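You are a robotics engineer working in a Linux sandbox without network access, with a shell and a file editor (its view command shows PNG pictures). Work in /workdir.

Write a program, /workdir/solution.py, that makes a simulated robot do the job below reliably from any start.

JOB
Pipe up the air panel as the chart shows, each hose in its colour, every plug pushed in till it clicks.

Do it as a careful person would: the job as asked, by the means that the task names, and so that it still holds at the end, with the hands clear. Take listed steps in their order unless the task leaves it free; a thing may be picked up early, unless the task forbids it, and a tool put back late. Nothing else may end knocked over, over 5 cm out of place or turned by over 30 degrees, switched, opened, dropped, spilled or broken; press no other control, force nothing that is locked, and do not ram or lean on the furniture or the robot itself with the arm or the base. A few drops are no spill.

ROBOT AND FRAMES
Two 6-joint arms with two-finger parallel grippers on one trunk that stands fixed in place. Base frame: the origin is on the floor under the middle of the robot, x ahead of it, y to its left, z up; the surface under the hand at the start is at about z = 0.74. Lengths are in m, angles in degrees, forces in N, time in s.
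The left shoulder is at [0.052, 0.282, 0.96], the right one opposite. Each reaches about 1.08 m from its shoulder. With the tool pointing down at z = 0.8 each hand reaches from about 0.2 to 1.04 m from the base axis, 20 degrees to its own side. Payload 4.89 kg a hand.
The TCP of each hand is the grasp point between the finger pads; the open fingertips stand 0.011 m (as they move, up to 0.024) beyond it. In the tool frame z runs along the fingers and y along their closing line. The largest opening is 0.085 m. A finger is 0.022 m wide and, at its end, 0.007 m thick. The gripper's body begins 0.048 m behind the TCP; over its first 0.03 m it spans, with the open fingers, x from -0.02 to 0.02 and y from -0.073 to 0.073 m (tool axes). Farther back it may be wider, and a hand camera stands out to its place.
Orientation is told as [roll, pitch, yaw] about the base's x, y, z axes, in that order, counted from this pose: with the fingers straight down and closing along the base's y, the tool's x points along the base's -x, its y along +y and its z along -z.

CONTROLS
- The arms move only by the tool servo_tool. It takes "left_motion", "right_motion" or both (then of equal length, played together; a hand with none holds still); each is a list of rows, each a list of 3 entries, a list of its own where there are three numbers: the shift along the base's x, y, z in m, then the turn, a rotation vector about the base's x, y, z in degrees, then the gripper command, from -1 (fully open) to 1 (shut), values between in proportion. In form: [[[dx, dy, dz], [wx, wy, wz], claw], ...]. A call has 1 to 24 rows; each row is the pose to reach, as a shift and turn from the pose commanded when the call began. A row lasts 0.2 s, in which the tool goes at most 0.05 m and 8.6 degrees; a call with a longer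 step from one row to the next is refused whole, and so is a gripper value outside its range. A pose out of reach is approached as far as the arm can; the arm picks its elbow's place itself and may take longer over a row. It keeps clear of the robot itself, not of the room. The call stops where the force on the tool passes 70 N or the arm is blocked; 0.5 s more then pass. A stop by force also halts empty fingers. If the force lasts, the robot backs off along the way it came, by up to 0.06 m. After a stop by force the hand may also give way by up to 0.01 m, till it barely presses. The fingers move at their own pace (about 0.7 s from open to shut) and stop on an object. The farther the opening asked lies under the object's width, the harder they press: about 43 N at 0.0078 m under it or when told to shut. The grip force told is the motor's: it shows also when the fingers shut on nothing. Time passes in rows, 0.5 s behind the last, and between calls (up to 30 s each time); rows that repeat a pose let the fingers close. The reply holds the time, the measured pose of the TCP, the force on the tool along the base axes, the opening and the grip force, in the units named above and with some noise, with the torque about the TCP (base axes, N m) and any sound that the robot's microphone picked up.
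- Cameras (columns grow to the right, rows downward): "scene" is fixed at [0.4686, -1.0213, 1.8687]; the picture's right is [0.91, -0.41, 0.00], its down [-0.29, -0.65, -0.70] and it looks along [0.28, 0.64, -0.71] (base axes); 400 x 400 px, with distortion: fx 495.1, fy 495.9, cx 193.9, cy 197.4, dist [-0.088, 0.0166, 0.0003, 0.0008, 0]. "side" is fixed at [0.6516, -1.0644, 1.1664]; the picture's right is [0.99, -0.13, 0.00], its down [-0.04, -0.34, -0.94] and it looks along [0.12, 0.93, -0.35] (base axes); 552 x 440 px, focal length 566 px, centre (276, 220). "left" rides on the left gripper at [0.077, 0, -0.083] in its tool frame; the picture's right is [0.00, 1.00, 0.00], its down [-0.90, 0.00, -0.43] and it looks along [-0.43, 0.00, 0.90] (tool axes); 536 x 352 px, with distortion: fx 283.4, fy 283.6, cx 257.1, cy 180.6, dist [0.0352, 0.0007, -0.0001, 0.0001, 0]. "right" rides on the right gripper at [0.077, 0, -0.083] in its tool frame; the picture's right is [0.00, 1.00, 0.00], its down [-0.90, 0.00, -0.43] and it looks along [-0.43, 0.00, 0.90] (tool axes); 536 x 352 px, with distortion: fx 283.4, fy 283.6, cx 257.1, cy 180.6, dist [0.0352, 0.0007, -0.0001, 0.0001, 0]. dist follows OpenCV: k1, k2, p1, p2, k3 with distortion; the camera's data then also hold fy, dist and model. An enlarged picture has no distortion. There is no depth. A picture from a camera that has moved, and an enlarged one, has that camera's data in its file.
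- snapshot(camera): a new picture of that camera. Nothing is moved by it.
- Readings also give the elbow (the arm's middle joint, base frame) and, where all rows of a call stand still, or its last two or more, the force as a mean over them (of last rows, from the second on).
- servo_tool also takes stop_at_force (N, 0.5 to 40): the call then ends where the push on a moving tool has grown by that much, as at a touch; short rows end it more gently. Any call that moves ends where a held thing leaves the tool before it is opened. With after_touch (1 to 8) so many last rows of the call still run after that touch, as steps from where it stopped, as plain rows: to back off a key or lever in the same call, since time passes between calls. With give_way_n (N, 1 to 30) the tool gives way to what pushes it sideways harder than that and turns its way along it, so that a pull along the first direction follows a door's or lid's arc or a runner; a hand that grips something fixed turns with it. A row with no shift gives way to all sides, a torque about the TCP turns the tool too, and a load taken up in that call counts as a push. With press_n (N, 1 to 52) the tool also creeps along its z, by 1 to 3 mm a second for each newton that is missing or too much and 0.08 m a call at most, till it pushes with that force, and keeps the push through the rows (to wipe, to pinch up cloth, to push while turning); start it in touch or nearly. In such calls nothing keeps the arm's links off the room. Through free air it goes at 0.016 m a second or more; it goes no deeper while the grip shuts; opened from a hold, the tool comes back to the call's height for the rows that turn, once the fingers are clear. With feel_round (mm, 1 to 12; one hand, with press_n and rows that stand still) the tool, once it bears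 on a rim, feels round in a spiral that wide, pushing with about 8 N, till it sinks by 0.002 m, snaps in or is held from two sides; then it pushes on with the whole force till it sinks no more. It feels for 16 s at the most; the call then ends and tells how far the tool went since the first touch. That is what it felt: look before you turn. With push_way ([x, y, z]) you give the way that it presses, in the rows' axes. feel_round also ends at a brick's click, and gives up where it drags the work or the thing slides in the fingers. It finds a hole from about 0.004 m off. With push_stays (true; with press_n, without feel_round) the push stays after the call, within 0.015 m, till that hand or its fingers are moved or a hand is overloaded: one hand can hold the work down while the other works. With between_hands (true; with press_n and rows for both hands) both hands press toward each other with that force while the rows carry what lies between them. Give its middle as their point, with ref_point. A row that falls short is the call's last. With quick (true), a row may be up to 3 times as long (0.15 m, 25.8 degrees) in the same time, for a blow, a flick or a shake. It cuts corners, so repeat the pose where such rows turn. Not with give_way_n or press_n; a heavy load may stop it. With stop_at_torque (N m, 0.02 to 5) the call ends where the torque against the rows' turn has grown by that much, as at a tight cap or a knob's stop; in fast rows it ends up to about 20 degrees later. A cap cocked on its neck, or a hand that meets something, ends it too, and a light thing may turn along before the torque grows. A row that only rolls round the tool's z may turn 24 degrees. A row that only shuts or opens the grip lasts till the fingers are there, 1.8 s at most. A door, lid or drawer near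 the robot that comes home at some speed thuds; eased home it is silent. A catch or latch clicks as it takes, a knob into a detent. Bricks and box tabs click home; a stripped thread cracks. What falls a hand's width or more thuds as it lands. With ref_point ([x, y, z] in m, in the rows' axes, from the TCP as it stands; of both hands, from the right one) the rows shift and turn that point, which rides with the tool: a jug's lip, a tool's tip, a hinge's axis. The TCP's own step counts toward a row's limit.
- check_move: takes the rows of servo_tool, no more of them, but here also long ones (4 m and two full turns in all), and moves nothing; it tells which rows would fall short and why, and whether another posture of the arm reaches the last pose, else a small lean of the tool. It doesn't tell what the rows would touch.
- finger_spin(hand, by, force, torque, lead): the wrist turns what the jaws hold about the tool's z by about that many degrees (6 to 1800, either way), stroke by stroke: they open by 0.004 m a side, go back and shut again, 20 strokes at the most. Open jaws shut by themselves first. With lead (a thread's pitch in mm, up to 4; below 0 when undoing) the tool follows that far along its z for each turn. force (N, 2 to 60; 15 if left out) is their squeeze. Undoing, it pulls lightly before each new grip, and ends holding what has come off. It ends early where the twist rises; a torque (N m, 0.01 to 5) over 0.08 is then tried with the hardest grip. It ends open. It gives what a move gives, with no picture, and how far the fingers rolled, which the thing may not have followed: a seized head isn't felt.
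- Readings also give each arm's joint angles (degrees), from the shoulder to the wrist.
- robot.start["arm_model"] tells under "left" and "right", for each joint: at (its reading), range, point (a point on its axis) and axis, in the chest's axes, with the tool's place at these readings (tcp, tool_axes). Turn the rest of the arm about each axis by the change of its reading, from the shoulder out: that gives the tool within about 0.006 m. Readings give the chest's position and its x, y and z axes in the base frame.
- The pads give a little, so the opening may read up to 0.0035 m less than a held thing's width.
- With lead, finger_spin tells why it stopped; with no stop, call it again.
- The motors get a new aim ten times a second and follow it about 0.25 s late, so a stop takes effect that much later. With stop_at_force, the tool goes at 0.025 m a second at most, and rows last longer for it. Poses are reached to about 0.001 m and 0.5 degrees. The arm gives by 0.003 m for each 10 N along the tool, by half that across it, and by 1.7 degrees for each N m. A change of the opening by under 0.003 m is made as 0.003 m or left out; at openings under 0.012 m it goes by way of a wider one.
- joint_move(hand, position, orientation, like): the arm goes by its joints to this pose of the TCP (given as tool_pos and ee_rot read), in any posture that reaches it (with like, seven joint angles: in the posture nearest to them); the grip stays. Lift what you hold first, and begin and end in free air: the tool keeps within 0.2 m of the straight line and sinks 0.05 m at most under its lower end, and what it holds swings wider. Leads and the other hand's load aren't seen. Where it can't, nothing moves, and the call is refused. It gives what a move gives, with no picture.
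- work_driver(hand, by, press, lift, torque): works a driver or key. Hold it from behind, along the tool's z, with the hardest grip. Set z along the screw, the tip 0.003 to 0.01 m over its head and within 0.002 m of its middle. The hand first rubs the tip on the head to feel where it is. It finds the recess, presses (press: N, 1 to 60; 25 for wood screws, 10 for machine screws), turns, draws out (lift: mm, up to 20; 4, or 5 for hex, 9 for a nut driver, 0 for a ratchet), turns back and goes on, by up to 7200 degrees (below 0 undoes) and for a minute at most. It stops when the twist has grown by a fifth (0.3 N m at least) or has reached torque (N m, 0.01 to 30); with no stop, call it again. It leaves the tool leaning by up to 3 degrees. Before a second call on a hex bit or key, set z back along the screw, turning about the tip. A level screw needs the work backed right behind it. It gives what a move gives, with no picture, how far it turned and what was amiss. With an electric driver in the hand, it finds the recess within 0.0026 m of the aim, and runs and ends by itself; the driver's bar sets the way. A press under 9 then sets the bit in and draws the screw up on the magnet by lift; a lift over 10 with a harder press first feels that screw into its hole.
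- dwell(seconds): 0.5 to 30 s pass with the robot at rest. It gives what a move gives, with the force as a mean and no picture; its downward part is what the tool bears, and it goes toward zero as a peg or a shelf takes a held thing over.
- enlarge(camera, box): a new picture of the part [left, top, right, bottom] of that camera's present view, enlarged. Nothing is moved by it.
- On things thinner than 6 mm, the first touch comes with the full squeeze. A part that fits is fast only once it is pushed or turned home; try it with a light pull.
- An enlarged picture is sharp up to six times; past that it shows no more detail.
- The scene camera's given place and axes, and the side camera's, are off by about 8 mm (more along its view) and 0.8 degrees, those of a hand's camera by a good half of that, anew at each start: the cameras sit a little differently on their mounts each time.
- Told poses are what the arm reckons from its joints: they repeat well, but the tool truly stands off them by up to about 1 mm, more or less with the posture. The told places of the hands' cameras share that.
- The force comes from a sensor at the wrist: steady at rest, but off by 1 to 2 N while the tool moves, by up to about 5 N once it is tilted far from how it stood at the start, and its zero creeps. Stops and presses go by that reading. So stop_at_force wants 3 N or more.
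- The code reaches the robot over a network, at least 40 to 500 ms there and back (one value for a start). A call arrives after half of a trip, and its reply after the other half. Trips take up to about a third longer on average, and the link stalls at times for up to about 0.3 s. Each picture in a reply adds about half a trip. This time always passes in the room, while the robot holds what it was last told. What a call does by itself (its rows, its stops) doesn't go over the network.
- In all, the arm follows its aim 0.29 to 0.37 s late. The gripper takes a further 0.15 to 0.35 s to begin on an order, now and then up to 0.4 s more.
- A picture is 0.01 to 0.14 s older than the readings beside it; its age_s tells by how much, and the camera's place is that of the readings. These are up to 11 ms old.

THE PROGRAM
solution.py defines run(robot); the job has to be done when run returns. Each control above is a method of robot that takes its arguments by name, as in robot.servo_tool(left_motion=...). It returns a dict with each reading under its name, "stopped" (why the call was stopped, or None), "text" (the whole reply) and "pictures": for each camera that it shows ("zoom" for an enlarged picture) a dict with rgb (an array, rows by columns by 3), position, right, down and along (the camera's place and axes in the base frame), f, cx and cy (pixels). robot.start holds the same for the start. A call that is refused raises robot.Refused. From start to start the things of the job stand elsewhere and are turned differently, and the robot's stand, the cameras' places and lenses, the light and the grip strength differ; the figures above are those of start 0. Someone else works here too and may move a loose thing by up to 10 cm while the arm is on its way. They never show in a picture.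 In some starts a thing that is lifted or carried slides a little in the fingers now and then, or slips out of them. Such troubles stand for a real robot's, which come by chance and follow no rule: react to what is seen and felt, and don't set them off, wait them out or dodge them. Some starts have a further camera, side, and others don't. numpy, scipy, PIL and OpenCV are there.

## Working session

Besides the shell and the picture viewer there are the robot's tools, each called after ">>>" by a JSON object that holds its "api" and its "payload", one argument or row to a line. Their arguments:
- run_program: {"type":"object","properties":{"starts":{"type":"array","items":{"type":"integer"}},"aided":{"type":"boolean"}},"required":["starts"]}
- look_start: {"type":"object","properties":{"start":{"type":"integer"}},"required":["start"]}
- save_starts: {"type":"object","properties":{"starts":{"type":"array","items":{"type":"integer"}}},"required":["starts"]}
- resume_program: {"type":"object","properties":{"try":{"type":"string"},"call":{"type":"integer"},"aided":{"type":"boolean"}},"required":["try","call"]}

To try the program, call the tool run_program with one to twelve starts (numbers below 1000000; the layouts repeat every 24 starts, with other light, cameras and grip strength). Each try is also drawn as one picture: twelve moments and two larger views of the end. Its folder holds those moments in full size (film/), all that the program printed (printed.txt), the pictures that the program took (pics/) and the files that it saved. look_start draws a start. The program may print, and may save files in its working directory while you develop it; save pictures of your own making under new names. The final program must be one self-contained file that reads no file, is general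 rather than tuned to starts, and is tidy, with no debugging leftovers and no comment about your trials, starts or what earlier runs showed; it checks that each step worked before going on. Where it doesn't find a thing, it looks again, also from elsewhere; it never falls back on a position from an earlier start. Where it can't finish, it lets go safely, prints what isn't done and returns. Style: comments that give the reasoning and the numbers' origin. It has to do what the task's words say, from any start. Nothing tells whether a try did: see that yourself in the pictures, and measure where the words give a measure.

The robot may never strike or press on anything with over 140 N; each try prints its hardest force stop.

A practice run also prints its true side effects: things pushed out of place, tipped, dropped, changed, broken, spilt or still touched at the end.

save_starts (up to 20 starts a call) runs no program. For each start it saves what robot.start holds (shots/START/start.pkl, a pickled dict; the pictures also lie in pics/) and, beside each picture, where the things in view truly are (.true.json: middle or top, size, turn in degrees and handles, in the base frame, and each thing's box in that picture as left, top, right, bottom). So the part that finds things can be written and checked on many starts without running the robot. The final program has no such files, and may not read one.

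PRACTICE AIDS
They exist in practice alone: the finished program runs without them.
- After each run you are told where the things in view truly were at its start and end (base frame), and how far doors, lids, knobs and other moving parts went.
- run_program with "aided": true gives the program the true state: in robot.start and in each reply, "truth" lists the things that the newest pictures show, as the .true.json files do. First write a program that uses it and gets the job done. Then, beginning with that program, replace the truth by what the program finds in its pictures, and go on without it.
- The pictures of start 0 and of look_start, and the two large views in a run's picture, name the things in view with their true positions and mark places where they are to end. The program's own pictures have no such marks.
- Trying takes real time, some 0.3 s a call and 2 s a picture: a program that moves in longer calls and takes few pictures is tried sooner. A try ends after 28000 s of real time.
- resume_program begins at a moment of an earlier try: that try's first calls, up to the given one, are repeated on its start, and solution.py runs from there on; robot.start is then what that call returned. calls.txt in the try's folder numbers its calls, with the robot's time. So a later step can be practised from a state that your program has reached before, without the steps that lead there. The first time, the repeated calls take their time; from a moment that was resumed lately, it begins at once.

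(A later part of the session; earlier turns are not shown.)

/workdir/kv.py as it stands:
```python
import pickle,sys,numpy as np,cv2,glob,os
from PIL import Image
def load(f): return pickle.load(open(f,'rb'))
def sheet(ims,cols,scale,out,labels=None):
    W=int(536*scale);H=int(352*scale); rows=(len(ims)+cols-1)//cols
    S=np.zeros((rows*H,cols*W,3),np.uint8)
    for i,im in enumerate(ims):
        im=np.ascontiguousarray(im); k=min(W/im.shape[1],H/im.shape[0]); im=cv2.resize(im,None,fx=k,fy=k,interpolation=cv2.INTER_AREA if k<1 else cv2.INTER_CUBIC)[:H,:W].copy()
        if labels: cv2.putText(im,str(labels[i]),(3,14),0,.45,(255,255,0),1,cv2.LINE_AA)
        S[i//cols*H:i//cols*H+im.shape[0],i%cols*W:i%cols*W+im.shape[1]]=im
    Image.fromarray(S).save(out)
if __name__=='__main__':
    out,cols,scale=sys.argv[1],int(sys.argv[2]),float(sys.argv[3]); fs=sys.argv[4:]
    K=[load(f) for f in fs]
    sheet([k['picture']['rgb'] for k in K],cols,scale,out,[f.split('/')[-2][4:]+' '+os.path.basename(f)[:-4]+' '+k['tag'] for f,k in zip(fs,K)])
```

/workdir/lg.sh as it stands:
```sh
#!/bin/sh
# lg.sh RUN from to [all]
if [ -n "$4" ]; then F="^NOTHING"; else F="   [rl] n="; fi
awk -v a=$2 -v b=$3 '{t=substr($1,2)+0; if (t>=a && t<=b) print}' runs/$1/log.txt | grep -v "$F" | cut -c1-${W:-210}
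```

>>> {"api": "run_program", "payload": {
  "starts": [24,26,27,15,16,17,18,19,20,21,22,23],
  "aided": true
}}

```text
start 24: the program ran to its end; ended at 867 s after 349 calls; force stops 0; side effects: none; picture: runs/019_start24/film.png
truly, at the start (base frame, m): blue air hose middle [0.857, 0.149, 0.743]; blue plug middle [0.852, -0.018, 0.746], turned -173.0 degrees; blue plug middle [0.862, 0.317, 0.746], turned -173.0 degrees; green air hose middle [0.886, 0.074, 0.743]; green plug middle [0.864, -0.092, 0.746], turned 180.0 degrees; green plug middle [0.908, 0.241, 0.746], turned 179.0 degrees; orange air hose middle [0.961, 0.16, 0.743]; orange plug middle [0.925, -0.005, 0.746], turned 178.0 degrees; orange plug middle [0.996, 0.324, 0.746], turned 177.0 degrees; blue air hose middle [0.904, -0.317, 0.744]; blue plug middle [0.902, -0.149, 0.746], turned -155.0 degrees; blue plug middle [0.907, -0.485, 0.746], turned 176.0 degrees; green air hose middle [0.95, -0.377, 0.743]; green plug middle [0.954, -0.209, 0.746], turned 179.0 degrees; green plug middle [0.947, -0.545, 0.746], turned 179.0 degrees; orange air hose middle [0.905, -0.29, 0.743]
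truly, at the end (base frame, m): blue air hose middle [0.685, -0.004, 0.859]; blue plug middle [0.665, -0.077, 0.8], turned 136.0 degrees; blue plug middle [0.665, 0.007, 0.8], turned 1.0 degrees; green air hose middle [0.724, -0.016, 0.861]; green plug middle [0.77, -0.015, 0.8], turned 58.0 degrees; green plug middle [0.665, 0.05, 0.8], turned 1.0 degrees; orange air hose middle [0.74, 0.094, 0.882]; orange plug middle [0.77, 0.12, 0.8], turned 19.0 degrees; orange plug middle [0.665, 0.093, 0.8], turned 17.0 degrees; blue air hose middle [0.683, -0.198, 0.856]; blue plug middle [0.665, -0.123, 0.8], turned 40.0 degrees; blue plug middle [0.665, -0.207, 0.8], turned 179.0 degrees; green air hose middle [0.728, -0.187, 0.863]; green plug middle [0.77, -0.185, 0.8], turned 137.0 degrees; green plug middle [0.665, -0.25, 0.8], turned -179.0 degrees; orange air hose middle [0.734, -0.268, 0.883]
All plugs clicked and were seen to be home.

start 26: the program ran to its end; ended at 858 s after 353 calls; force stops 0; side effects: none; picture: runs/019_start26/film.png
truly, at the start (base frame, m): blue air hose middle [0.89, 0.107, 0.743]; blue plug middle [0.906, -0.061, 0.746], turned -166.0 degrees; blue plug middle [0.874, 0.274, 0.746], turned -166.0 degrees; green air hose middle [0.852, 0.192, 0.743]; green plug middle [0.88, 0.026, 0.746], turned -163.0 degrees; green plug middle [0.824, 0.357, 0.746], turned -164.0 degrees; orange air hose middle [0.943, 0.161, 0.743]; orange plug middle [0.922, -0.006, 0.746], turned -178.0 degrees; orange plug middle [0.964, 0.328, 0.746], turned -178.0 degrees; blue air hose middle [0.878, -0.356, 0.743]; blue plug middle [0.889, -0.188, 0.746], turned -175.0 degrees; blue plug middle [0.866, -0.523, 0.746], turned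 -175.0 degrees; green air hose middle [0.93, -0.336, 0.743]; green plug middle [0.931, -0.168, 0.746], turned -169.0 degrees; green plug middle [0.929, -0.504, 0.746], turned -170.0 degrees; orange air hose middle [0.846, -0.237, 0.743]
truly, at the end (base frame, m): blue air hose middle [0.682, 0.047, 0.852]; blue plug middle [0.665, -0.027, 0.8], turned 134.0 degrees; blue plug middle [0.665, 0.057, 0.8], turned -1.0 degrees; green air hose middle [0.726, 0.048, 0.882]; green plug middle [0.77, 0.035, 0.8], turned 45.0 degrees; green plug middle [0.665, 0.1, 0.8], turned -2.0 degrees; orange air hose middle [0.737, 0.139, 0.881]; orange plug middle [0.665, 0.143, 0.8], turned -180.0 degrees; orange plug middle [0.77, 0.17, 0.8], turned -152.0 degrees; blue air hose middle [0.685, -0.148, 0.852]; blue plug middle [0.665, -0.073, 0.8], turned 41.0 degrees; blue plug middle [0.665, -0.157, 0.8], turned -180.0 degrees; green air hose middle [0.73, -0.152, 0.884]; green plug middle [0.77, -0.135, 0.8], turned 151.0 degrees; green plug middle [0.665, -0.2, 0.8], turned -180.0 degrees; orange air hose middle [0.733, -0.223, 0.885]
All plugs clicked and were seen to be home.

start 27: the program ran to its end; ended at 853 s after 358 calls; force stops 0; side effects: none; picture: runs/019_start27/film.png
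truly, at the start (base frame, m): blue air hose middle [0.899, 0.153, 0.743]; blue plug middle [0.905, -0.015, 0.746], turned -162.0 degrees; blue plug middle [0.897, 0.321, 0.746], turned -162.0 degrees; green air hose middle [0.911, 0.086, 0.744]; green plug middle [0.954, -0.076, 0.746], turned 177.0 degrees; green plug middle [0.858, 0.245, 0.746], turned -145.0 degrees; orange air hose middle [0.979, 0.15, 0.743]; orange plug middle [0.99, -0.018, 0.746], turned -166.0 degrees; orange plug middle [0.968, 0.317, 0.746], turned -167.0 degrees; blue air hose middle [0.914, -0.401, 0.743]; blue plug middle [0.934, -0.234, 0.746], turned -178.0 degrees; blue plug middle [0.893, -0.567, 0.746], turned -178.0 degrees; green air hose middle [0.976, -0.402, 0.743]; green plug middle [0.976, -0.234, 0.746], turned -168.0 degrees; green plug middle [0.975, -0.57, 0.746], turned -170.0 degrees; orange air hose middle [1.008, -0.271, 0.743]
truly, at the end (base frame, m): blue air hose middle [0.731, -0.002, 0.851]; blue plug middle [0.715, -0.077, 0.8], turned 151.0 degrees; blue plug middle [0.715, 0.007, 0.8], turned 2.0 degrees; green air hose middle [0.773, -0.009, 0.877]; green plug middle [0.715, 0.05, 0.8], turned -179.0 degrees; green plug middle [0.82, -0.015, 0.8], turned -119.0 degrees; orange air hose middle [0.789, 0.105, 0.885]; orange plug middle [0.82, 0.12, 0.8], turned 36.0 degrees; orange plug middle [0.715, 0.093, 0.8], turned 26.0 degrees; blue air hose middle [0.735, -0.198, 0.852]; blue plug middle [0.715, -0.123, 0.8], turned 30.0 degrees; blue plug middle [0.715, -0.207, 0.8], turned -178.0 degrees; green air hose middle [0.777, -0.199, 0.884]; green plug middle [0.82, -0.185, 0.8], turned 150.0 degrees; green plug middle [0.715, -0.25, 0.8], turned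 -169.0 degrees; orange air hose middle [0.786, -0.274, 0.884]
All plugs clicked and were seen to be home.

start 15: the program ran to its end; ended at 800 s after 350 calls; force stops 0; side effects: none; picture: runs/019_start15/film.png
truly, at the start (base frame, m): blue air hose middle [0.832, 0.18, 0.743]; blue plug middle [0.853, 0.014, 0.746], turned -165.0 degrees; blue plug middle [0.81, 0.347, 0.746], turned -164.0 degrees; green air hose middle [0.884, 0.202, 0.743]; green plug middle [0.915, 0.037, 0.746], turned -162.0 degrees; green plug middle [0.853, 0.367, 0.746], turned -163.0 degrees; orange air hose middle [0.952, 0.137, 0.743]; orange plug middle [0.925, -0.029, 0.746], turned -179.0 degrees; orange plug middle [0.978, 0.303, 0.746], turned -180.0 degrees; blue air hose middle [0.906, -0.333, 0.743]; blue plug middle [0.898, -0.166, 0.746], turned -167.0 degrees; blue plug middle [0.908, -0.501, 0.746], turned -169.0 degrees; green air hose middle [0.869, -0.401, 0.743]; green plug middle [0.872, -0.233, 0.746], turned 177.0 degrees; green plug middle [0.865, -0.569, 0.746], turned 180.0 degrees; orange air hose middle [0.909, -0.324, 0.747]
truly, at the end (base frame, m): blue air hose middle [0.683, -0.004, 0.852]; blue plug middle [0.665, -0.077, 0.8], turned 126.0 degrees; blue plug middle [0.665, 0.007, 0.8], turned 1.0 degrees; green air hose middle [0.724, -0.009, 0.878]; green plug middle [0.77, -0.015, 0.8], turned 58.0 degrees; green plug middle [0.665, 0.05, 0.8], turned 0.0 degrees; orange air hose middle [0.74, 0.092, 0.882]; orange plug middle [0.77, 0.12, 0.8], turned 60.0 degrees; orange plug middle [0.665, 0.093, 0.8], turned 0.0 degrees; blue air hose middle [0.685, -0.199, 0.859]; blue plug middle [0.665, -0.123,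 0.8], turned -18.0 degrees; blue plug middle [0.665, -0.207, 0.8], turned -150.0 degrees; green air hose middle [0.735, -0.198, 0.87]; green plug middle [0.77, -0.185, 0.8], turned 150.0 degrees; green plug middle [0.665, -0.25, 0.8], turned -173.0 degrees; orange air hose middle [0.741, -0.282, 0.883]
All plugs clicked and were seen to be home.

start 16: the program ran to its end; ended at 866 s after 373 calls; force stops 0; side effects: none; picture: runs/019_start16/film.png
truly, at the start (base frame, m): blue air hose middle [0.835, 0.15, 0.743]; blue plug middle [0.848, -0.018, 0.746], turned -167.0 degrees; blue plug middle [0.822, 0.317, 0.746], turned -167.0 degrees; green air hose middle [0.95, 0.052, 0.743]; green plug middle [0.937, -0.116, 0.746], turned 174.0 degrees; green plug middle [0.957, 0.22, 0.746], turned 173.0 degrees; orange air hose middle [0.929, 0.178, 0.744]; orange plug middle [0.997, 0.025, 0.747], turned -63.0 degrees; orange plug middle [0.886, 0.34, 0.746], turned -168.0 degrees; blue air hose middle [0.867, -0.388, 0.743]; blue plug middle [0.872, -0.22, 0.746], turned -173.0 degrees; blue plug middle [0.863, -0.556, 0.746], turned -172.0 degrees; green air hose middle [0.921, -0.394, 0.744]; green plug middle [0.972, -0.235, 0.746], turned -110.0 degrees; green plug middle [0.914, -0.556, 0.746], turned -168.0 degrees; orange air hose middle [0.934, -0.296, 0.743]
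truly, at the end (base frame, m): blue air hose middle [0.686, -0.005, 0.855]; blue plug middle [0.665, -0.077, 0.8], turned 133.0 degrees; blue plug middle [0.665, 0.007, 0.8], turned -6.0 degrees; green air hose middle [0.709, -0.025, 0.855]; green plug middle [0.665, 0.05, 0.8], turned 131.0 degrees; green plug middle [0.77, -0.015, 0.8], turned -136.0 degrees; orange air hose middle [0.74, 0.089, 0.881]; orange plug middle [0.77, 0.12, 0.8], turned 44.0 degrees; orange plug middle [0.665, 0.093, 0.8], turned -2.0 degrees; blue air hose middle [0.688, -0.192, 0.854]; blue plug middle [0.665, -0.123, 0.8], turned 9.0 degrees; blue plug middle [0.665, -0.207, 0.8], turned -150.0 degrees; green air hose middle [0.731, -0.206, 0.87]; green plug middle [0.77, -0.185, 0.8], turned 150.0 degrees; green plug middle [0.665, -0.25, 0.8], turned -180.0 degrees; orange air hose middle [0.736, -0.27, 0.884]
orange hose B-IN: the right arm was stopped: stopped in row 14 (right hand): the held thing left the tool; the commanded pose is now the measured one
All plugs clicked and were seen to be home.

start 17: the program ran to its end; ended at 841 s after 347 calls; force stops 0; side effects: none; picture: runs/019_start17/film.png
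truly, at the start (base frame, m): blue air hose middle [0.927, 0.063, 0.743]; blue plug middle [0.935, -0.104, 0.746], turned -169.0 degrees; blue plug middle [0.919, 0.231, 0.746], turned -169.0 degrees; green air hose middle [0.897, 0.152, 0.743]; green plug middle [0.886, -0.015, 0.746], turned -176.0 degrees; green plug middle [0.908, 0.32, 0.746], turned -177.0 degrees; orange air hose middle [0.953, 0.177, 0.743]; orange plug middle [0.945, 0.009, 0.746], turned -173.0 degrees; orange plug middle [0.961, 0.345, 0.746], turned -174.0 degrees; blue air hose middle [0.942, -0.256, 0.743]; blue plug middle [0.877, -0.101, 0.746], turned -148.0 degrees; blue plug middle [1.008, -0.41, 0.746], turned -149.0 degrees; green air hose middle [0.889, -0.429, 0.743]; green plug middle [0.926, -0.265, 0.746], turned 172.0 degrees; green plug middle [0.849, -0.592, 0.746], turned 169.0 degrees; orange air hose middle [0.93, -0.338, 0.744]
truly, at the end (base frame, m): blue air hose middle [0.686, -0.005, 0.858]; blue plug middle [0.665, 0.007, 0.8], turned -179.0 degrees; blue plug middle [0.665, -0.077, 0.8], turned -41.0 degrees; green air hose middle [0.729, -0.012, 0.864]; green plug middle [0.77, -0.015, 0.8], turned 30.0 degrees; green plug middle [0.665, 0.05, 0.8], turned 0.0 degrees; orange air hose middle [0.739, 0.094, 0.882]; orange plug middle [0.77, 0.12, 0.8], turned 58.0 degrees; orange plug middle [0.665, 0.093, 0.8], turned 0.0 degrees; blue air hose middle [0.683, -0.199, 0.85]; blue plug middle [0.665, -0.123, 0.8], turned 32.0 degrees; blue plug middle [0.665, -0.207, 0.8], turned -179.0 degrees; green air hose middle [0.728, -0.199, 0.883]; green plug middle [0.77, -0.185, 0.8], turned 150.0 degrees; green plug middle [0.665, -0.25, 0.8], turned -179.0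 degrees; orange air hose middle [0.735, -0.269, 0.883]
All plugs clicked and were seen to be home.

start 18: the program ran to its end; ended at 1071 s after 418 calls; force stops 0; side effects: none; picture: runs/019_start18/film.png
truly, at the start (base frame, m): blue air hose middle [0.887, 0.05, 0.743]; blue plug middle [0.906, -0.117, 0.746], turned -161.0 degrees; blue plug middle [0.863, 0.216, 0.746], turned -154.0 degrees; green air hose middle [0.978, -0.031, 0.743]; green plug middle [1.028, -0.191, 0.746], turned -155.0 degrees; green plug middle [0.927, 0.129, 0.746], turned -156.0 degrees; orange air hose middle [0.997, 0.083, 0.743]; orange plug middle [1.025, -0.083, 0.746], turned -161.0 degrees; orange plug middle [0.969, 0.248, 0.746], turned -161.0 degrees; blue air hose middle [0.889, -0.447, 0.743]; blue plug middle [0.947, -0.292, 0.746], turned -179.0 degrees; blue plug middle [0.822, -0.6, 0.746], turned 170.0 degrees; green air hose middle [0.908, -0.388, 0.745]; green plug middle [0.951, -0.225, 0.746], turned 166.0 degrees; green plug middle [0.874, -0.552, 0.746], turned -12.0 degrees; orange air hose middle [0.991, -0.313, 0.743]
truly, at the end (base frame, m): blue air hose middle [0.732, -0.054, 0.851]; blue plug middle [0.715, -0.127, 0.8], turned 123.0 degrees; blue plug middle [0.715, -0.043, 0.8], turned 0.0 degrees; green air hose middle [0.78, -0.048, 0.883]; green plug middle [0.82, -0.065, 0.8], turned 32.0 degrees; green plug middle [0.715, 0.0, 0.8], turned 4.0 degrees; orange air hose middle [0.79, 0.041, 0.882]; orange plug middle [0.82, 0.07, 0.8], turned 30.0 degrees; orange plug middle [0.715, 0.043, 0.8], turned 1.0 degrees; blue air hose middle [0.734, -0.247, 0.85]; blue plug middle [0.715, -0.173, 0.8], turned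 45.0 degrees; blue plug middle [0.715, -0.257, 0.8], turned 180.0 degrees; green air hose middle [0.786, -0.264, 0.882]; green plug middle [0.715, -0.3, 0.8], turned -121.0 degrees; green plug middle [0.82, -0.235, 0.8], turned 90.0 degrees; orange air hose middle [0.785, -0.318, 0.882]
All plugs clicked and were seen to be home.

start 19: the program ran to its end; ended at 835 s after 371 calls; force stops 0; side effects: none; picture: runs/019_start19/film.png
truly, at the start (base frame, m): blue air hose middle [0.848, 0.106, 0.743]; blue plug middle [0.853, -0.062, 0.746], turned -170.0 degrees; blue plug middle [0.843, 0.274, 0.746], turned -170.0 degrees; green air hose middle [0.838, 0.028, 0.743]; green plug middle [0.844, -0.14, 0.746], turned -171.0 degrees; green plug middle [0.833, 0.196, 0.746], turned -172.0 degrees; orange air hose middle [0.917, 0.051, 0.743]; orange plug middle [0.89, -0.114, 0.746], turned -180.0 degrees; orange plug middle [0.945, 0.217, 0.746], turned 180.0 degrees; blue air hose middle [0.83, -0.442, 0.743]; blue plug middle [0.892, -0.286, 0.746], turned 164.0 degrees; blue plug middle [0.768, -0.598, 0.746], turned 162.0 degrees; green air hose middle [0.95, -0.432, 0.743]; green plug middle [0.936, -0.265, 0.746], turned -163.0 degrees; green plug middle [0.965, -0.6, 0.746], turned -165.0 degrees; orange air hose middle [0.911, -0.382, 0.743]
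truly, at the end (base frame, m): blue air hose middle [0.685, -0.055, 0.853]; blue plug middle [0.665, -0.127, 0.8], turned 124.0 degrees; blue plug middle [0.665, -0.043, 0.8], turned -2.0 degrees; green air hose middle [0.728, -0.051, 0.883]; green plug middle [0.77, -0.065, 0.8], turned 45.0 degrees; green plug middle [0.665, 0.0, 0.8], turned 0.0 degrees; orange air hose middle [0.738, 0.035, 0.88]; orange plug middle [0.665, 0.043, 0.8], turned 180.0 degrees; orange plug middle [0.77, 0.07, 0.8], turned -150.0 degrees; blue air hose middle [0.691, -0.242, 0.852]; blue plug middle [0.665, -0.257, 0.8], turned 19.0 degrees; blue plug middle [0.665, -0.173, 0.8], turned -138.0 degrees; green air hose middle [0.729, -0.253, 0.874]; green plug middle [0.77, -0.235, 0.8], turned 149.0 degrees; green plug middle [0.665, -0.3, 0.8], turned 180.0 degrees; orange air hose middle [0.734, -0.316, 0.881]
green hose A-OUT: the fingers came down on something
All plugs clicked and were seen to be home.

start 20: the program ran to its end; ended at 2557 s after 1162 calls; force stops 0; side effects: none; picture: runs/019_start20/film.png
truly, at the start (base frame, m): blue air hose middle [0.911, 0.197, 0.743]; blue plug middle [0.906, 0.029, 0.746], turned -174.0 degrees; blue plug middle [0.917, 0.365, 0.746], turned -173.0 degrees; green air hose middle [0.952, 0.198, 0.743]; green plug middle [0.948, 0.03, 0.746], turned -174.0 degrees; green plug middle [0.955, 0.366, 0.746], turned -175.0 degrees; orange air hose middle [1.015, 0.097, 0.743]; orange plug middle [0.958, -0.061, 0.746], turned 170.0 degrees; orange plug middle [1.073, 0.255, 0.746], turned 169.0 degrees; blue air hose middle [0.883, -0.374, 0.744]; blue plug middle [0.931, -0.213, 0.747], turned -108.0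 degrees; blue plug middle [0.836, -0.535, 0.746], turned 168.0 degrees; green air hose middle [1.004, -0.291, 0.743]; green plug middle [0.979, -0.125, 0.746], turned -160.0 degrees; green plug middle [1.029, -0.457, 0.746], turned -161.0 degrees; orange air hose middle [0.918, -0.23, 0.743]
truly, at the end (base frame, m): blue air hose middle [0.758, -0.113, 0.86]; blue plug middle [0.715, -0.157, 0.8], turned 180.0 degrees; blue plug middle [0.715, -0.073, 0.8], turned 41.0 degrees; green air hose middle [0.779, 0.051, 0.883]; green plug middle [0.82, 0.035, 0.8], turned 41.0 degrees; green plug middle [0.715, 0.1, 0.8], turned 0.0 degrees; orange air hose middle [0.782, 0.173, 0.884]; orange plug middle [0.82, 0.17, 0.8], turned 29.0 degrees; orange plug middle [0.715, 0.143, 0.8], turned 91.0 degrees; blue air hose middle [0.88, -0.374, 0.743]; blue plug middle [0.915, -0.21, 0.746], turned 177.0 degrees; blue plug middle [0.836, -0.536, 0.746], turned 171.0 degrees; green air hose middle [0.78, -0.142, 0.867]; green plug middle [0.715, -0.2, 0.8], turned 2.0 degrees; green plug middle [0.82, -0.135, 0.8], turned -29.0 degrees; orange air hose middle [0.784, -0.221, 0.884]
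green hose A-OUT: the fingers shut to 0 mm, which is no plug
blue hose P-AIR: the plug is not where it was seen
blue hose P-AIR: the fingers shut to 0 mm, which is no plug
blue hose P-AIR: the plug is not where it was seen
blue hose P-AIR: the fingers shut to 0 mm, which is no plug
blue hose P-AIR: the fingers shut to 0 mm, which is no plug
blue hose P-AIR: the fingers shut to 0 mm, which is no plug
blue hose P-AIR: the fingers shut to 0 mm, which is no plug
blue hose P-AIR: the fingers shut to 0 mm, which is no plug
blue hose P-AIR: the fingers shut to 0 mm, which is no plug
blue hose P-AIR: the fingers shut to 0 mm, which is no plug
blue hose P-AIR: the plug is not where it was seen
blue hose P-AIR: the fingers shut to 0 mm, which is no plug
blue hose P-AIR: the plug is not where it was seen
blue hose P-AIR: the fingers shut to 0 mm, which is no plug
blue hose P-AIR: the plug is not where it was seen
blue hose P-AIR: the plug can't be reached
blue hose P-AIR: the plug is not where it was seen
blue hose P-AIR: the fingers shut to 0 mm, which is no plug
blue hose P-AIR: the fingers shut to 0 mm, which is no plug
blue hose P-AIR: the plug is not where it was seen
blue hose P-AIR: the fingers shut to 0 mm, which is no plug
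blue hose P-AIR: the fingers shut to 0 mm, which is no plug
blue hose P-AIR: the fingers shut to 0 mm, which is no plug
blue hose P-AIR: the fingers shut to 0 mm, which is no plug
blue hose P-AIR: the fingers shut to 0 mm, which is no plug
blue hose P-AIR: the plug is not where it was seen
blue hose P-AIR: the fingers shut to 0 mm, which is no plug
blue hose P-AIR: the plug is not where it was seen
blue hose P-AIR: the fingers shut to 0 mm, which is no plug
blue hose P-AIR: the fingers shut to 0 mm, which is no plug
blue hose P-AIR: the fingers shut to 0 mm, which is no plug
blue hose P-AIR: the fingers shut to 0 mm, which is no plug
Not done: pusher AIR, pusher P

start 21: the program ran to its end; ended at 1917 s after 933 calls; force stops 0; side effects: none; picture: runs/019_start21/film.png
truly, at the start (base frame, m): blue air hose middle [0.911, 0.129, 0.744]; blue plug middle [0.962, -0.03, 0.746], turned -135.0 degrees; blue plug middle [0.89, 0.295, 0.746], turned 174.0 degrees; green air hose middle [0.918, 0.064, 0.743]; green plug middle [0.903, -0.103, 0.746], turned 179.0 degrees; green plug middle [0.933, 0.231, 0.746], turned -178.0 degrees; orange air hose middle [1.029, 0.083, 0.743]; orange plug middle [0.999, -0.083, 0.746], turned 179.0 degrees; orange plug middle [1.059, 0.248, 0.746], turned 179.0 degrees; blue air hose middle [0.935, -0.324, 0.744]; blue plug middle [0.908, -0.159, 0.746], turned -162.0 degrees; blue plug middle [0.962, -0.49, 0.747], turned -80.0 degrees; green air hose middle [0.929, -0.471, 0.743]; green plug middle [0.976, -0.31, 0.746], turned -173.0 degrees; green plug middle [0.882, -0.633, 0.746], turned -179.0 degrees; orange air hose middle [0.883, -0.443, 0.743]
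truly, at the end (base frame, m): blue air hose middle [0.731, -0.055, 0.857]; blue plug middle [0.715, -0.127, 0.8], turned 124.0 degrees; blue plug middle [0.715, -0.043, 0.8], turned 0.0 degrees; green air hose middle [0.784, -0.045, 0.874]; green plug middle [0.82, -0.065, 0.8], turned 31.0 degrees; green plug middle [0.715, 0.0, 0.8], turned 1.0 degrees; orange air hose middle [1.049, 0.089, 0.743]; orange plug middle [1.002, -0.071, 0.746], turned 162.0 degrees; orange plug middle [1.085, 0.254, 0.746], turned 172.0 degrees; blue air hose middle [0.734, -0.245, 0.855]; blue plug middle [0.715, -0.173, 0.8], turned 38.0 degrees; blue plug middle [0.715, -0.257, 0.8], turned -163.0 degrees; green air hose middle [0.782, -0.255, 0.866]; green plug middle [0.82, -0.235, 0.8], turned 150.0 degrees; green plug middle [0.715, -0.3, 0.8], turned 179.0 degrees; orange air hose middle [0.784, -0.319, 0.884]
orange hose B-IN: the plug does not show between the fingers
orange hose B-IN: the fingers shut to 27 mm, which is no plug
orange hose B-IN: the plug can't be reached
orange hose B-IN: the plug is not where it was seen
orange hose B-IN: the plug can't be reached
orange hose B-IN: the plug can't be seen from close by
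orange hose B-IN: the plug can't be reached
orange hose B-IN: the plug can't be reached
orange hose B-IN: the plug can't be seen from close by
orange hose B-IN: the plug can't be seen from close by
orange hose B-IN: the plug can't be reached
orange hose B-IN: the plug can't be reached
orange hose B-IN: the plug is not where it was seen
orange hose B-IN: the plug can't be seen from close by
orange hose B-IN: the plug can't be reached
orange hose B-IN: the plug can't be reached
orange hose B-IN: the plug can't be reached
orange hose B-IN: the plug can't be reached
orange hose B-IN: the plug can't be reached
orange hose B-IN: the plug can't be reached
orange hose B-IN: the plug can't be seen from close by
orange hose B-IN: the plug can't be reached
orange hose B-IN: the plug can't be reached
orange hose B-IN: the plug can't be seen from close by
orange hose B-IN: the plug can't be seen from close by
orange hose B-IN: the plug can't be seen from close by
orange hose B-IN: the plug can't be reached
orange hose B-IN: the plug can't be reached
orange hose B-IN: the plug is not where it was seen
orange hose B-IN: the plug can't be seen from close by
orange hose B-IN: the plug is not where it was seen
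orange hose B-IN: the plug can't be reached
Not done: pusher B, pusher IN

start 22: the program ran to its end; ended at 1015 s after 373 calls; force stops 0; side effects: none; picture: runs/019_start22/film.png
truly, at the start (base frame, m): blue air hose middle [0.905, 0.213, 0.743]; blue plug middle [0.911, 0.045, 0.746], turned -174.0 degrees; blue plug middle [0.899, 0.381, 0.746], turned -172.0 degrees; green air hose middle [0.932, 0.149, 0.743]; green plug middle [0.911, -0.018, 0.746], turned 175.0 degrees; green plug middle [0.954, 0.316, 0.746], turned 176.0 degrees; orange air hose middle [1.021, 0.195, 0.743]; orange plug middle [1.025, 0.027, 0.746], turned -169.0 degrees; orange plug middle [1.016, 0.363, 0.746], turned -169.0 degrees; blue air hose middle [0.894, -0.341, 0.743]; blue plug middle [0.926, -0.177, 0.746], turned 178.0 degrees; blue plug middle [0.862, -0.506, 0.746], turned 178.0 degrees; green air hose middle [1.0, -0.178, 0.743]; green plug middle [0.989, -0.01, 0.746], turned -162.0 degrees; green plug middle [1.011, -0.345, 0.746], turned -160.0 degrees; orange air hose middle [1.023, -0.25, 0.743]
truly, at the end (base frame, m): blue air hose middle [0.733, 0.047, 0.852]; blue plug middle [0.715, -0.027, 0.8], turned 152.0 degrees; blue plug middle [0.715, 0.057, 0.8], turned -1.0 degrees; green air hose middle [0.778, 0.052, 0.884]; green plug middle [0.82, 0.035, 0.8], turned 31.0 degrees; green plug middle [0.715, 0.1, 0.8], turned 0.0 degrees; orange air hose middle [0.786, 0.172, 0.884]; orange plug middle [0.82, 0.17, 0.8], turned -24.0 degrees; orange plug middle [0.715, 0.143, 0.8], turned 19.0 degrees; blue air hose middle [0.732, -0.149, 0.856]; blue plug middle [0.715, -0.073, 0.8], turned 35.0 degrees; blue plug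 middle [0.715, -0.157, 0.8], turned -179.0 degrees; green air hose middle [0.781, -0.142, 0.864]; green plug middle [0.82, -0.135, 0.8], turned 150.0 degrees; green plug middle [0.715, -0.2, 0.8], turned 170.0 degrees; orange air hose middle [0.785, -0.217, 0.881]
All plugs clicked and were seen to be home.

start 23: the program ran to its end; ended at 819 s after 350 calls; force stops 0; side effects: none; picture: runs/019_start23/film.png
truly, at the start (base frame, m): blue air hose middle [0.956, 0.122, 0.743]; blue plug middle [0.988, -0.043, 0.746], turned -167.0 degrees; blue plug middle [0.932, 0.288, 0.75], turned 17.0 degrees; green air hose middle [0.919, 0.212, 0.743]; green plug middle [0.93, 0.045, 0.746], turned -170.0 degrees; green plug middle [0.91, 0.38, 0.747], turned -125.0 degrees; orange air hose middle [0.938, 0.281, 0.743]; orange plug middle [0.995, 0.123, 0.746], turned -155.0 degrees; orange plug middle [0.881, 0.439, 0.746], turned -158.0 degrees; blue air hose middle [0.96, -0.29, 0.743]; blue plug middle [0.95, -0.126, 0.746], turned -157.0 degrees; blue plug middle [0.943, -0.457, 0.746], turned 135.0 degrees; green air hose middle [0.96, -0.352, 0.745]; green plug middle [0.884, -0.206, 0.747], turned -51.0 degrees; green plug middle [0.989, -0.515, 0.746], turned -170.0 degrees; orange air hose middle [0.93, -0.233, 0.743]
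truly, at the end (base frame, m): blue air hose middle [0.735, 0.044, 0.857]; blue plug middle [0.715, 0.057, 0.8], turned -179.0 degrees; blue plug middle [0.715, -0.027, 0.8], turned -60.0 degrees; green air hose middle [0.772, 0.033, 0.859]; green plug middle [0.715, 0.1, 0.8], turned -180.0 degrees; green plug middle [0.82, 0.035, 0.8], turned -134.0 degrees; orange air hose middle [0.787, 0.145, 0.884]; orange plug middle [0.82, 0.17, 0.8], turned 31.0 degrees; orange plug middle [0.715, 0.143, 0.8], turned 1.0 degrees; blue air hose middle [0.732, -0.148, 0.858]; blue plug middle [0.715, -0.073, 0.8], turned 30.0 degrees; blue plug middle [0.715, -0.157, 0.8], turned 180.0 degrees; green air hose middle [0.785, -0.147, 0.869]; green plug middle [0.82, -0.135, 0.8], turned 151.0 degrees; green plug middle [0.715, -0.2, 0.8], turned -180.0 degrees; orange air hose middle [0.785, -0.212, 0.877]
All plugs clicked and were seen to be home.
```

```bash
cd /workdir; W=260 ./lg.sh 019_start20 20 60 | grep -v pic | head -30; echo ...; grep -n "SETBACK" runs/019_start20/log.txt | head -4
```

```text
[26.9] scan [ 0.9546 -0.4709  0.7391] [('green', [0.312, -0.401, 0.006], -84, 0.0, 0.94), ('orange', [0.21, -0.343, 0.006], -87, 0.0, 0.97)]
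[29.9] scan [ 0.9549 -0.1509  0.7391] [('blue', [0.191, 0.085, 0.006], 87, 2.0, 0.97), ('blue', [0.214, -0.168, 0.006], 77, 0.0, 0.97), ('green', [0.233, 0.086, 0.006], -95, 0.0, 0.97), ('green', [0.265, -0.081, 0.006], 99, 0.0, 0.96), ('orange', [0.196, -0.01
[29.9] option [0.9062 0.0336 0.7456] 2.0 (0, -45, True)
[29.9] option [ 0.929  -0.2192  0.7456] 5.3 (0, 0, False)
[37.0] pinpoint [0.9058 0.0341 0.7446] 88 1.2 miss 0.21 behind -0.69 fill 0.88
[37.0] grasp [0.1906 0.085  0.0065] -92 0 moved [-0.0004  0.0005  0.0001] 3.23 180 -33 0.025 False
[42.1] down [ 0.0003 -0.0004  0.0009]
[44.7] measure 0.72 [-0.3587  0.1777  0.5132] [ 1.2013  0.0588 -0.3234] w 0.0148 behind 0.36
[44.7] hold slant -123 covered 13 past -8.7
...
200:[270.2] SETBACK the fingers shut to 0 mm, which is no plug
428:[555.7] SETBACK the plug is not where it was seen
489:[609.9] SETBACK the fingers shut to 0 mm, which is no plug
544:[652.5] SETBACK the plug is not where it was seen
```

```bash
cd /workdir && grep -n "SETBACK" runs/019_start21/log.txt | head -4; T=$(grep -m1 "SETBACK" runs/019_start21/log.txt | sed -E 's/^\[([0-9]+).*/\1/'); W=230 ./lg.sh 019_start21 $((T-40)) $((T+75)) all | sed -E 's/q=\[[^]]*\]//'
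```

```text
452:[636.1] SETBACK the plug does not show between the fingers
499:[692.5] SETBACK the fingers shut to 27 mm, which is no plug
539:[730.0] SETBACK the plug can't be reached
580:[767.5] SETBACK the plug is not where it was seen
[598.2]    l n=1  p=[0.8201, -0.047, 0.8205]  F=[0.6, -0.2, 1.5] w=0.0255  
[599.7]    l n=3  p=[0.8201, -0.0084, 0.8771]  F=[0.8, 0.1, 0.7] w=0.0255  
[599.7]    pic k088 seat (1, 'OUT')
[599.7] lift (1, 'OUT') None 0.5
[611.4]    l n=14  p=[0.9257, 0.2749, 1.0485]  F=[0.9, 0.6, -0.3] w=0.0847  
[611.4]    pic k089 survey orange
[611.4] scan [0.9556 0.2698 0.7408] [('orange', [0.342, 0.392, 0.006], 79, 0.0, 0.96)]
[611.4] option [1.0571 0.2418 0.7472] 5.1 (225, -40, False)
[615.0]    l n=7  p=[0.8818, -0.0113, 1.0381]  F=[1.1, 0.9, -0.1] w=0.0847  
[615.0]    pic k090 survey orange
[615.0] scan [ 0.9554 -0.0502  0.7408] [('green', [0.099, -0.02, 0.013], -45, 8.0, 0.55), ('green', [0.125, -0.022, 0.013], -140, 7.5, 0.57), ('orange', [0.284, 0.073, 0.006], -102, 0.0, 0.96)]
[615.0] option [ 0.9997 -0.0777  0.7472] 15.0 None
[619.8]    l n=8  p=[0.7868, 0.309, 1.0467]  F=[0.3, 0.2, 0.1] w=0.0847  
[619.8]    pic k091 survey orange
[619.8] scan [0.7356 0.3099 0.7408] []
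[626.4]    l n=19  p=[1.0187, 0.3335, 0.8419]  F=[0.3, 0.2, -0.1] w=0.0699  
[626.4]    pic k092 close orange
[628.1]    l n=2  p=[0.9755, 0.2739, 0.8423]  F=[0.6, 0.6, 0.4] w=0.0699  
[628.1]    pic k093 close orange
[628.1] pinpoint [1.0586 0.2415 0.7468] 80 -1.0 miss 0.12 behind 0.78 fill 0.88
[628.1] grasp [0.343  0.3918 0.0065] 80 0 moved [ 0.0015 -0.0003  0.    ] 5.1 225 -40 0.038 False
[630.8]    l n=3  p=[1.0545, 0.2482, 0.7977]  F=[0.2, 0.3, 0.8] w=0.0381  
[631.9]    l n=1  p=[1.0546, 0.2477, 0.7849]  F=[1.0, 0.6, 0.5] w=0.0381  
[633.4]    l n=1 {'stop_at_force': 5} p=[1.0543, 0.248, 0.7682]  F=[1.0, 0.0, 0.4] w=0.0381  
[633.4] down [ 0.0003 -0.      0.0015]
[635.1]    l n=1  p=[1.0548, 0.2482, 0.7706]  F=[0.7, 0.5, 2.5] w=0.0152  
[636.1]    l n=1  p=[1.055, 0.2478, 0.7871]  F=[1.4, 0.5, -0.4] w=0.0141  
[636.1]    pic k094 held
[636.1] measure 0.0 [-3.9371 -1.8233  8.3048] [ 6.4824 -8.348   2.5723] w 0.0141 behind 0.27
[636.1] SETBACK the plug does not show between the fingers
[636.1]    pic k095 setback
[638.8]    l n=13  p=[1.0545, 0.2474, 0.7967]  F=[0.6, 0.5, 0.7] w=0.0  stopped in row 1 (left hand): the held thing left the tool; the commanded pose is now the measured one
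[640.5]    l n=1  p=[1.0548, 0.2475, 0.7962]  F=[0.9, 0.4, 0.1] w=0.0259  
[641.8]    l n=2  p=[1.0549, 0.2476, 0.8362]  F=[0.5, 0.4, 0.1] w=0.0259  
[647.0]    l n=21  p=[0.9258, 0.2748, 1.0479]  F=[0.9, 0.4, -0.1] w=0.0851  
[647.0]    pic k096 survey orange
[647.0] scan [0.9556 0.2698 0.7408] [('orange', [0.367, 0.395, 0.006], 84, 0.0, 0.97)]
[647.0] option [1.0825 0.2445 0.7472] 17.5 None
[650.6]    l n=7  p=[0.8817, -0.0113, 1.0379]  F=[0.9, 0.8, 0.0] w=0.0851  
[650.6]    pic k097 survey orange
[650.6] scan [ 0.9554 -0.0502  0.7408] [('green', [0.126, -0.023, 0.012], 34, 7.0, 0.6), ('orange', [0.287, 0.082, 0.006], -110, 0.0, 0.96)]
[650.6] option [ 1.0023 -0.0679  0.7472] 15.0 None
[655.2]    l n=8  p=[0.7859, 0.309, 1.0445]  F=[0.2, 0.3, 0.5] w=0.0851  
[655.2]    pic k098 survey orange
[655.2] scan [0.7356 0.3099 0.7408] []
[659.4]    l n=7  p=[0.7599, -0.009, 1.0481]  F=[0.1, 0.1, 0.8] w=0.0851  
[659.4]    pic k099 survey orange
[659.4] scan [ 0.7354 -0.0101  0.7408] [('blue', [0.018, -0.007, 0.012], -132, 7.1, 0.59), ('blue', [0.022, 0.101, 0.013], 113, 6.9, 0.61), ('blue', [0.048, 0.16, 0.012], -4, 8.1, 0.54)]
[663.9]    l n=10  p=[0.9852, 0.4011, 1.0973]  F=[1.0, 0.4, -0.2] w=0.0851  
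[663.9]    pic k100 survey orange
[663.9] scan [1.1357 0.3997 0.7408] [('blue', [0.61, 0.702, 0.007], -144, 8.5, 0.52), ('orange', [0.367, 0.394, 0.006], 85, 0.0, 0.97)]
[663.9] option [1.0828 0.2439 0.7472] 8.15 (225, -45, False)
[667.1]    l n=4  p=[0.8856, 0.5318, 1.0476]  F=[0.1, 0.4, -0.4] w=0.0851  
[667.1]    pic k101 survey orange
[667.1] scan [0.9158 0.5298 0.7408] []
[672.6]    l n=17  p=[0.7982, -0.2441, 1.0053]  F=[0.5, 0.9, -0.1] w=0.0851  
[672.6]    pic k102 survey orange
[672.6] scan [ 0.9152 -0.3502  0.7408] [('blue', [0.055, -0.218, 0.012], 0, 7.1, 0.59), ('green', [0.095, -0.184, 0.012], -109, 8.1, 0.54), ('green', [0.162, -0.117, 0.007], -167, 5.3, 0.59), ('green', [0.176, -0.112, 0.007], 21, 
[672.6] option [ 0.8269 -0.4366  0.7535] 23.23 None
[672.6] option [ 0.865  -0.4555  0.7532] 20.96 None
[672.6] option [ 0.9056 -0.4812  0.7474] 22.09 None
[672.6] option [ 0.9337 -0.4942  0.7474] 22.22 None
[672.6] option [ 0.9361 -0.4632  0.7475] 23.25 None
[672.6] option [ 0.9491 -0.4754  0.7474] 23.38 None
[672.6] option [ 0.9706 -0.5033  0.7469] 18.59 None
[679.1]    l n=13  p=[1.0252, 0.1987, 0.8972]  F=[1.7, 1.0, -0.8] w=0.0703  
[679.1]    pic k103 close orange
[682.0]    l n=3  p=[1.0447, 0.2926, 0.8967]  F=[1.3, 1.4, -0.9] w=0.0699  
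[682.0]    pic k104 close orange
[682.0] pinpoint [1.0834 0.2443 0.7469] 85 -1.4 miss 0.14 behind 0.78 fill 0.85
[682.0] grasp [0.3678 0.3946 0.0065] 85 0 moved [0.0006 0.0004 0.0001] 5.65 225 -45 0.038 False
[687.2]    l n=18  p=[1.077, 0.2503, 0.7948]  F=[1.3, 0.9, 0.3] w=0.0374  
[689.3]    l n=1  p=[1.077, 0.2513, 0.7814]  F=[1.1, 0.9, 0.2] w=0.0374  
[690.8]    l n=1 {'stop_at_force': 5} p=[1.0772, 0.2511, 0.7653]  F=[1.3, 0.8, 0.5] w=0.0374  
[690.8] down [-0.0002 -0.0002 -0.0007]
[692.5]    l n=1  p=[1.0772, 0.2511, 0.7653]  F=[1.3, 0.8, 0.3] w=0.0266  
[692.5] SETBACK the fingers shut to 27 mm, which is no plug
[692.5]    pic k105 setback
[694.8]    l n=1  p=[1.0772, 0.2511, 0.7653]  F=[1.3, 0.7, 0.3] w=0.0266  
[696.1]    l n=2  p=[1.0776, 0.251, 0.8051]  F=[1.0, 0.7, -0.6] w=0.0266  
[701.6]    l n=23  p=[0.9262, 0.2748, 1.0479]  F=[0.3, 0.7, 0.0] w=0.0851  
[701.6]    pic k106 survey orange
[701.6] scan [0.9556 0.2698 0.7408] [('orange', [0.367, 0.398, 0.006], 79, 0.0, 0.96)]
[701.6] option [1.083  0.2478 0.7472] 20.0 None
[705.0]    l n=7  p=[0.8814, -0.0117, 1.0382]  F=[0.3, 0.8, -0.3] w=0.0851  
[705.0]    pic k107 survey orange
[705.0] scan [ 0.9554 -0.0502  0.7408] [('green', [0.099, -0.018, 0.013], -45, 7.9, 0.55), ('green', [0.122, -0.024, 0.012], 21, 7.0, 0.6), ('orange', [0.288, 0.085, 0.006], -110, 0.0, 0.96)]
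[705.0] option [ 1.0031 -0.0657  0.7472] 15.0 None
[708.9]    l n=8  p=[0.7852, 0.3105, 1.0445]  F=[0.4, 0.4, 0.5] w=0.0851  
[708.9]    pic k108 survey orange
[708.9] scan [0.7356 0.3099 0.7408] []
```

```bash
cd /workdir && cat > t26.py <<'E'
import sys,glob,numpy as np
from kv import *
np.set_printoptions(precision=3,suppress=True)
for d in sorted(glob.glob('runs/01[239]_*')):
    fs=sorted(glob.glob(d+'/k*.pkl'))[:170]
    last=None
    for f in fs:
        k=load(f)
        if not k['truth']: continue
        H=[(t['name'],np.array(t['centre'])) for t in k['truth'] if 'plug' not in t['name']]
        if last is not None and len(H)==len(last):
            for (n,c),(n0,c0) in zip(H,last):
                if n==n0 and 0.035<np.linalg.norm(c-c0) and c[2]<0.748 and c0[2]<0.748: print(d[5:],f[-8:-4],k['time'],lasttag,'->',k['tag'],n,c0,c-c0)
        last=H; lasttag=k['tag']
print([t['name'] for t in k['truth']])
E
python3 t26.py; grep -h "\] grasp" runs/01[39]_*/log.txt | awk '{print $(NF-3), $(NF-2), $NF}' | sort | uniq -c | sort -k4,4 -k1,1nr
```

```text
012_start4 k011 53.3 held -> hang green air hose [ 1.    -0.386  0.744] [-0.034 -0.076 -0.001]
013_start7 k064 448.1 held -> hang green air hose [0.969 0.264 0.746] [-0.049  0.015 -0.003]
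019_start16 k084 575.2 held -> hang orange air hose [0.928 0.178 0.744] [-0.079 -0.084  0.003]
019_start22 k027 212.9 held -> hang orange air hose [ 1.022 -0.25   0.743] [-0.084 -0.056  0.   ]
019_start27 k062 425.7 held -> hang green air hose [0.912 0.086 0.744] [-0.015  0.074 -0.001]
['blue air hose', 'blue plug', 'blue plug', 'green air hose', 'green plug', 'green plug', 'orange air hose', 'orange plug', 'orange plug', 'blue air hose', 'blue plug', 'blue plug', 'green air hose', 'green plug', 'green plug', 'orange air hose']
      2 -32 -33 False
      2 -45 -40 False
      2 180 -20 False
      2 180 -33 False
      2 190 -33 False
      2 225 -40 False
      1 -32 -40 False
      1 -32 -45 False
      1 0 0 False
      1 10 -20 False
      1 190 -20 False
      1 190 -40 False
      1 20 0 False
      1 200 -33 False
      1 200 -40 False
      1 212 -20 False
      1 212 -40 False
      1 225 -33 False
      1 225 -45 False
      1 32 -33 False
      1 32 -45 False
    199 0 -45 True
     42 0 -40 True
     14 -10 -45 True
     12 10 -45 True
     10 -20 -45 True
      7 0 -33 True
      4 20 -45 True
      2 -10 -33 True
      2 20 -33 True
      1 -10 -40 True
      1 -20 -33 True
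      1 10 -40 True
```

```bash
cd /workdir && W=230 ./lg.sh 019_start20 255 272 all | grep -v "scan\|option"; W=230 ./lg.sh 019_start20 556 611 all | grep -v "scan\|pic\|n=[0-9]*  p=.*w=0.08"
```

```text
[257.5]    r n=5  p=[0.626, -0.251, 1.0246] q=[3, 18, 84, 92, 89, 3] F=[0.3, -0.1, -0.3] w=0.0847  
[257.5]    pic k040 end green
[260.8]    r n=7  p=[0.6922, -0.3988, 0.8396] q=[-6, 38, 82, 103, 101, -32] F=[0.1, 0.0, -0.5] w=0.0699  
[260.8]    pic k041 close green
[262.6]    r n=3  p=[0.6467, -0.3095, 0.8401] q=[1, 34, 89, 105, 99, -24] F=[0.1, 0.1, -0.8] w=0.0699  
[262.6]    pic k042 close green
[262.6] pinpoint [ 0.6061 -0.3924  0.7313] -138 43.1 miss 0.51 behind 0.52 fill 0.75
[262.6] grasp [-0.1086 -0.3418 -0.0078] -138 43 moved [ 0.0015 -0.004  -0.0142] 0.0 0 -45 0.025 True
[266.0]    r n=3  p=[0.5886, -0.4084, 0.7863] q=[-13, 26, 118, 142, 92, -55] F=[0.2, 0.0, -0.7] w=0.0252  
[267.0]    r n=1  p=[0.596, -0.4026, 0.7762] q=[-12, 27, 116, 142, 92, -54] F=[0.2, -0.2, 0.0] w=0.0252  
[268.6]    r n=1 {'stop_at_force': 5} p=[0.6038, -0.3944, 0.7647] q=[-11, 30, 115, 143, 92, -53] F=[0.1, 0.0, 0.1] w=0.0252  
[268.6] down [0.0001 0.0001 0.0007]
[270.2]    r n=1  p=[0.6038, -0.3943, 0.7647] q=[-11, 30, 116, 144, 91, -53] F=[0.2, -0.0, 0.0] w=0.0  
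[270.2] SETBACK the fingers shut to 0 mm, which is no plug
[270.2]    pic k043 setback
[271.9]    r n=1  p=[0.6038, -0.3943, 0.7647] q=[-11, 30, 116, 144, 91, -53] F=[0.5, -0.1, -0.2] w=0.0261  
[557.3]    l n=1  p=[1.0572, 0.687, 0.8614] q=[-26, 78, 18, 128, 76, -22] F=[-1.1, 1.0, 0.9] w=0.0705  
[558.6]    l n=2  p=[1.0574, 0.6869, 0.9011] q=[-26, 76, 16, 124, 76, -22] F=[-1.0, 0.8, 1.3] w=0.0705  
[576.5] option [1.0114 0.6492 0.747 ] 12.64 (-20, -45, True)
[576.5] option [1.047  0.6494 0.7469] 18.72 (170, -40, False)
[576.5] option [1.068  0.6418 0.747 ] 9.72 (-20, -33, True)
[576.5] option [1.101  0.6411 0.747 ] 19.28 (0, -45, True)
[576.5] option [1.1041 0.6797 0.7466] 20.42 None
[576.5] option [1.141  0.6448 0.7471] 23.43 None
[576.5] option [1.1572 0.6672 0.7469] 21.91 None
[576.5] option [1.1751 0.6413 0.747 ] 22.3 None
[576.5] option [1.1826 0.6805 0.7467] 21.43 None
[576.5] option [1.2251 0.6413 0.747 ] 21.84 None
[580.3] option [0.8703 0.6598 0.747 ] 11.92 (20, -45, True)
[580.3] option [0.8882 0.7408 0.747 ] 11.25 (0, 0, False)
[580.3] option [0.918  0.6813 0.747 ] 11.66 (225, -40, False)
[580.3] option [0.9244 0.6567 0.747 ] 15.53 (180, -40, False)
[580.3] option [0.926  0.7708 0.7468] 12.24 (0, -45, True)
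[580.3] option [0.928  0.8312 0.7469] 15.19 (190, -45, False)
[580.3] option [0.9316 0.7068 0.747 ] 11.87 (200, -40, False)
[580.3] option [0.9458 0.7223 0.7469] 13.43 (-20, -45, True)
[580.3] option [0.9592 0.6567 0.747 ] 11.74 (0, -45, True)
[580.3] option [0.9712 0.6507 0.747 ] 16.09 (180, -20, False)
[580.3] option [0.9736 0.7255 0.747 ] 8.81 (180, -40, False)
[580.3] option [1.0207 0.7398 0.7469] 15.2 (180, -33, False)
[580.3] option [1.0452 0.6533 0.7469] 4.27 (-10, -45, True)
[580.3] option [1.0598 0.7286 0.7469] 21.99 None
[580.3] option [1.0644 0.78   0.747 ] 21.49 None
[580.3] option [1.0638 0.8059 0.747 ] 18.65 None
[588.9]    l n=13  p=[0.9364, 0.668, 1.0198] q=[-26, 57, 26, 96, 85, 81] F=[-0.7, 0.8, 0.7] w=0.0705  
[592.5]    l n=13  p=[0.9681, 0.6967, 0.84] q=[-27, 65, 40, 124, 82, 158] F=[-1.2, 0.2, 0.8] w=0.0705  
[594.2]    l n=3  p=[0.9757, 0.5973, 0.8398] q=[-21, 62, 47, 128, 84, 164] F=[-0.5, 0.4, 0.3] w=0.0705  
[594.2] pinpoint [1.0234 0.6623 0.749 ] 24 -24.0 miss 0.63 behind 0.06 fill 0.88
[594.2] grasp [0.3083 0.7151 0.0086] 24 -24 moved [-0.0218  0.009   0.0022] 6.1 20 0 0.032 False
[600.8]    l n=20  p=[0.9921, 0.6263, 0.8178] q=[-21, 66, 42, 130, 88, 3] F=[0.0, 0.5, 0.9] w=0.0325  
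[605.7]    l n=20  p=[1.0045, 0.654, 0.7963] q=[-22, 71, 37, 132, 91, -158] F=[-1.1, 0.3, 0.4] w=0.0325  
[606.7]    l n=1  p=[1.0096, 0.6563, 0.784] q=[-22, 73, 34, 132, 91, -158] F=[-1.0, 1.2, 1.1] w=0.0325  
[608.3]    l n=1 {'stop_at_force': 5} p=[1.0156, 0.6594, 0.7695] q=[-22, 76, 31, 131, 91, -158] F=[-1.1, 0.5, 0.9] w=0.0325  
[608.3] down [0.0004 0.0007 0.0003]
[609.9]    l n=1  p=[1.0156, 0.6594, 0.7696] q=[-22, 76, 31, 131, 91, -158] F=[-1.0, 0.2, 1.0] w=0.0  
[609.9] SETBACK the fingers shut to 0 mm, which is no plug
```

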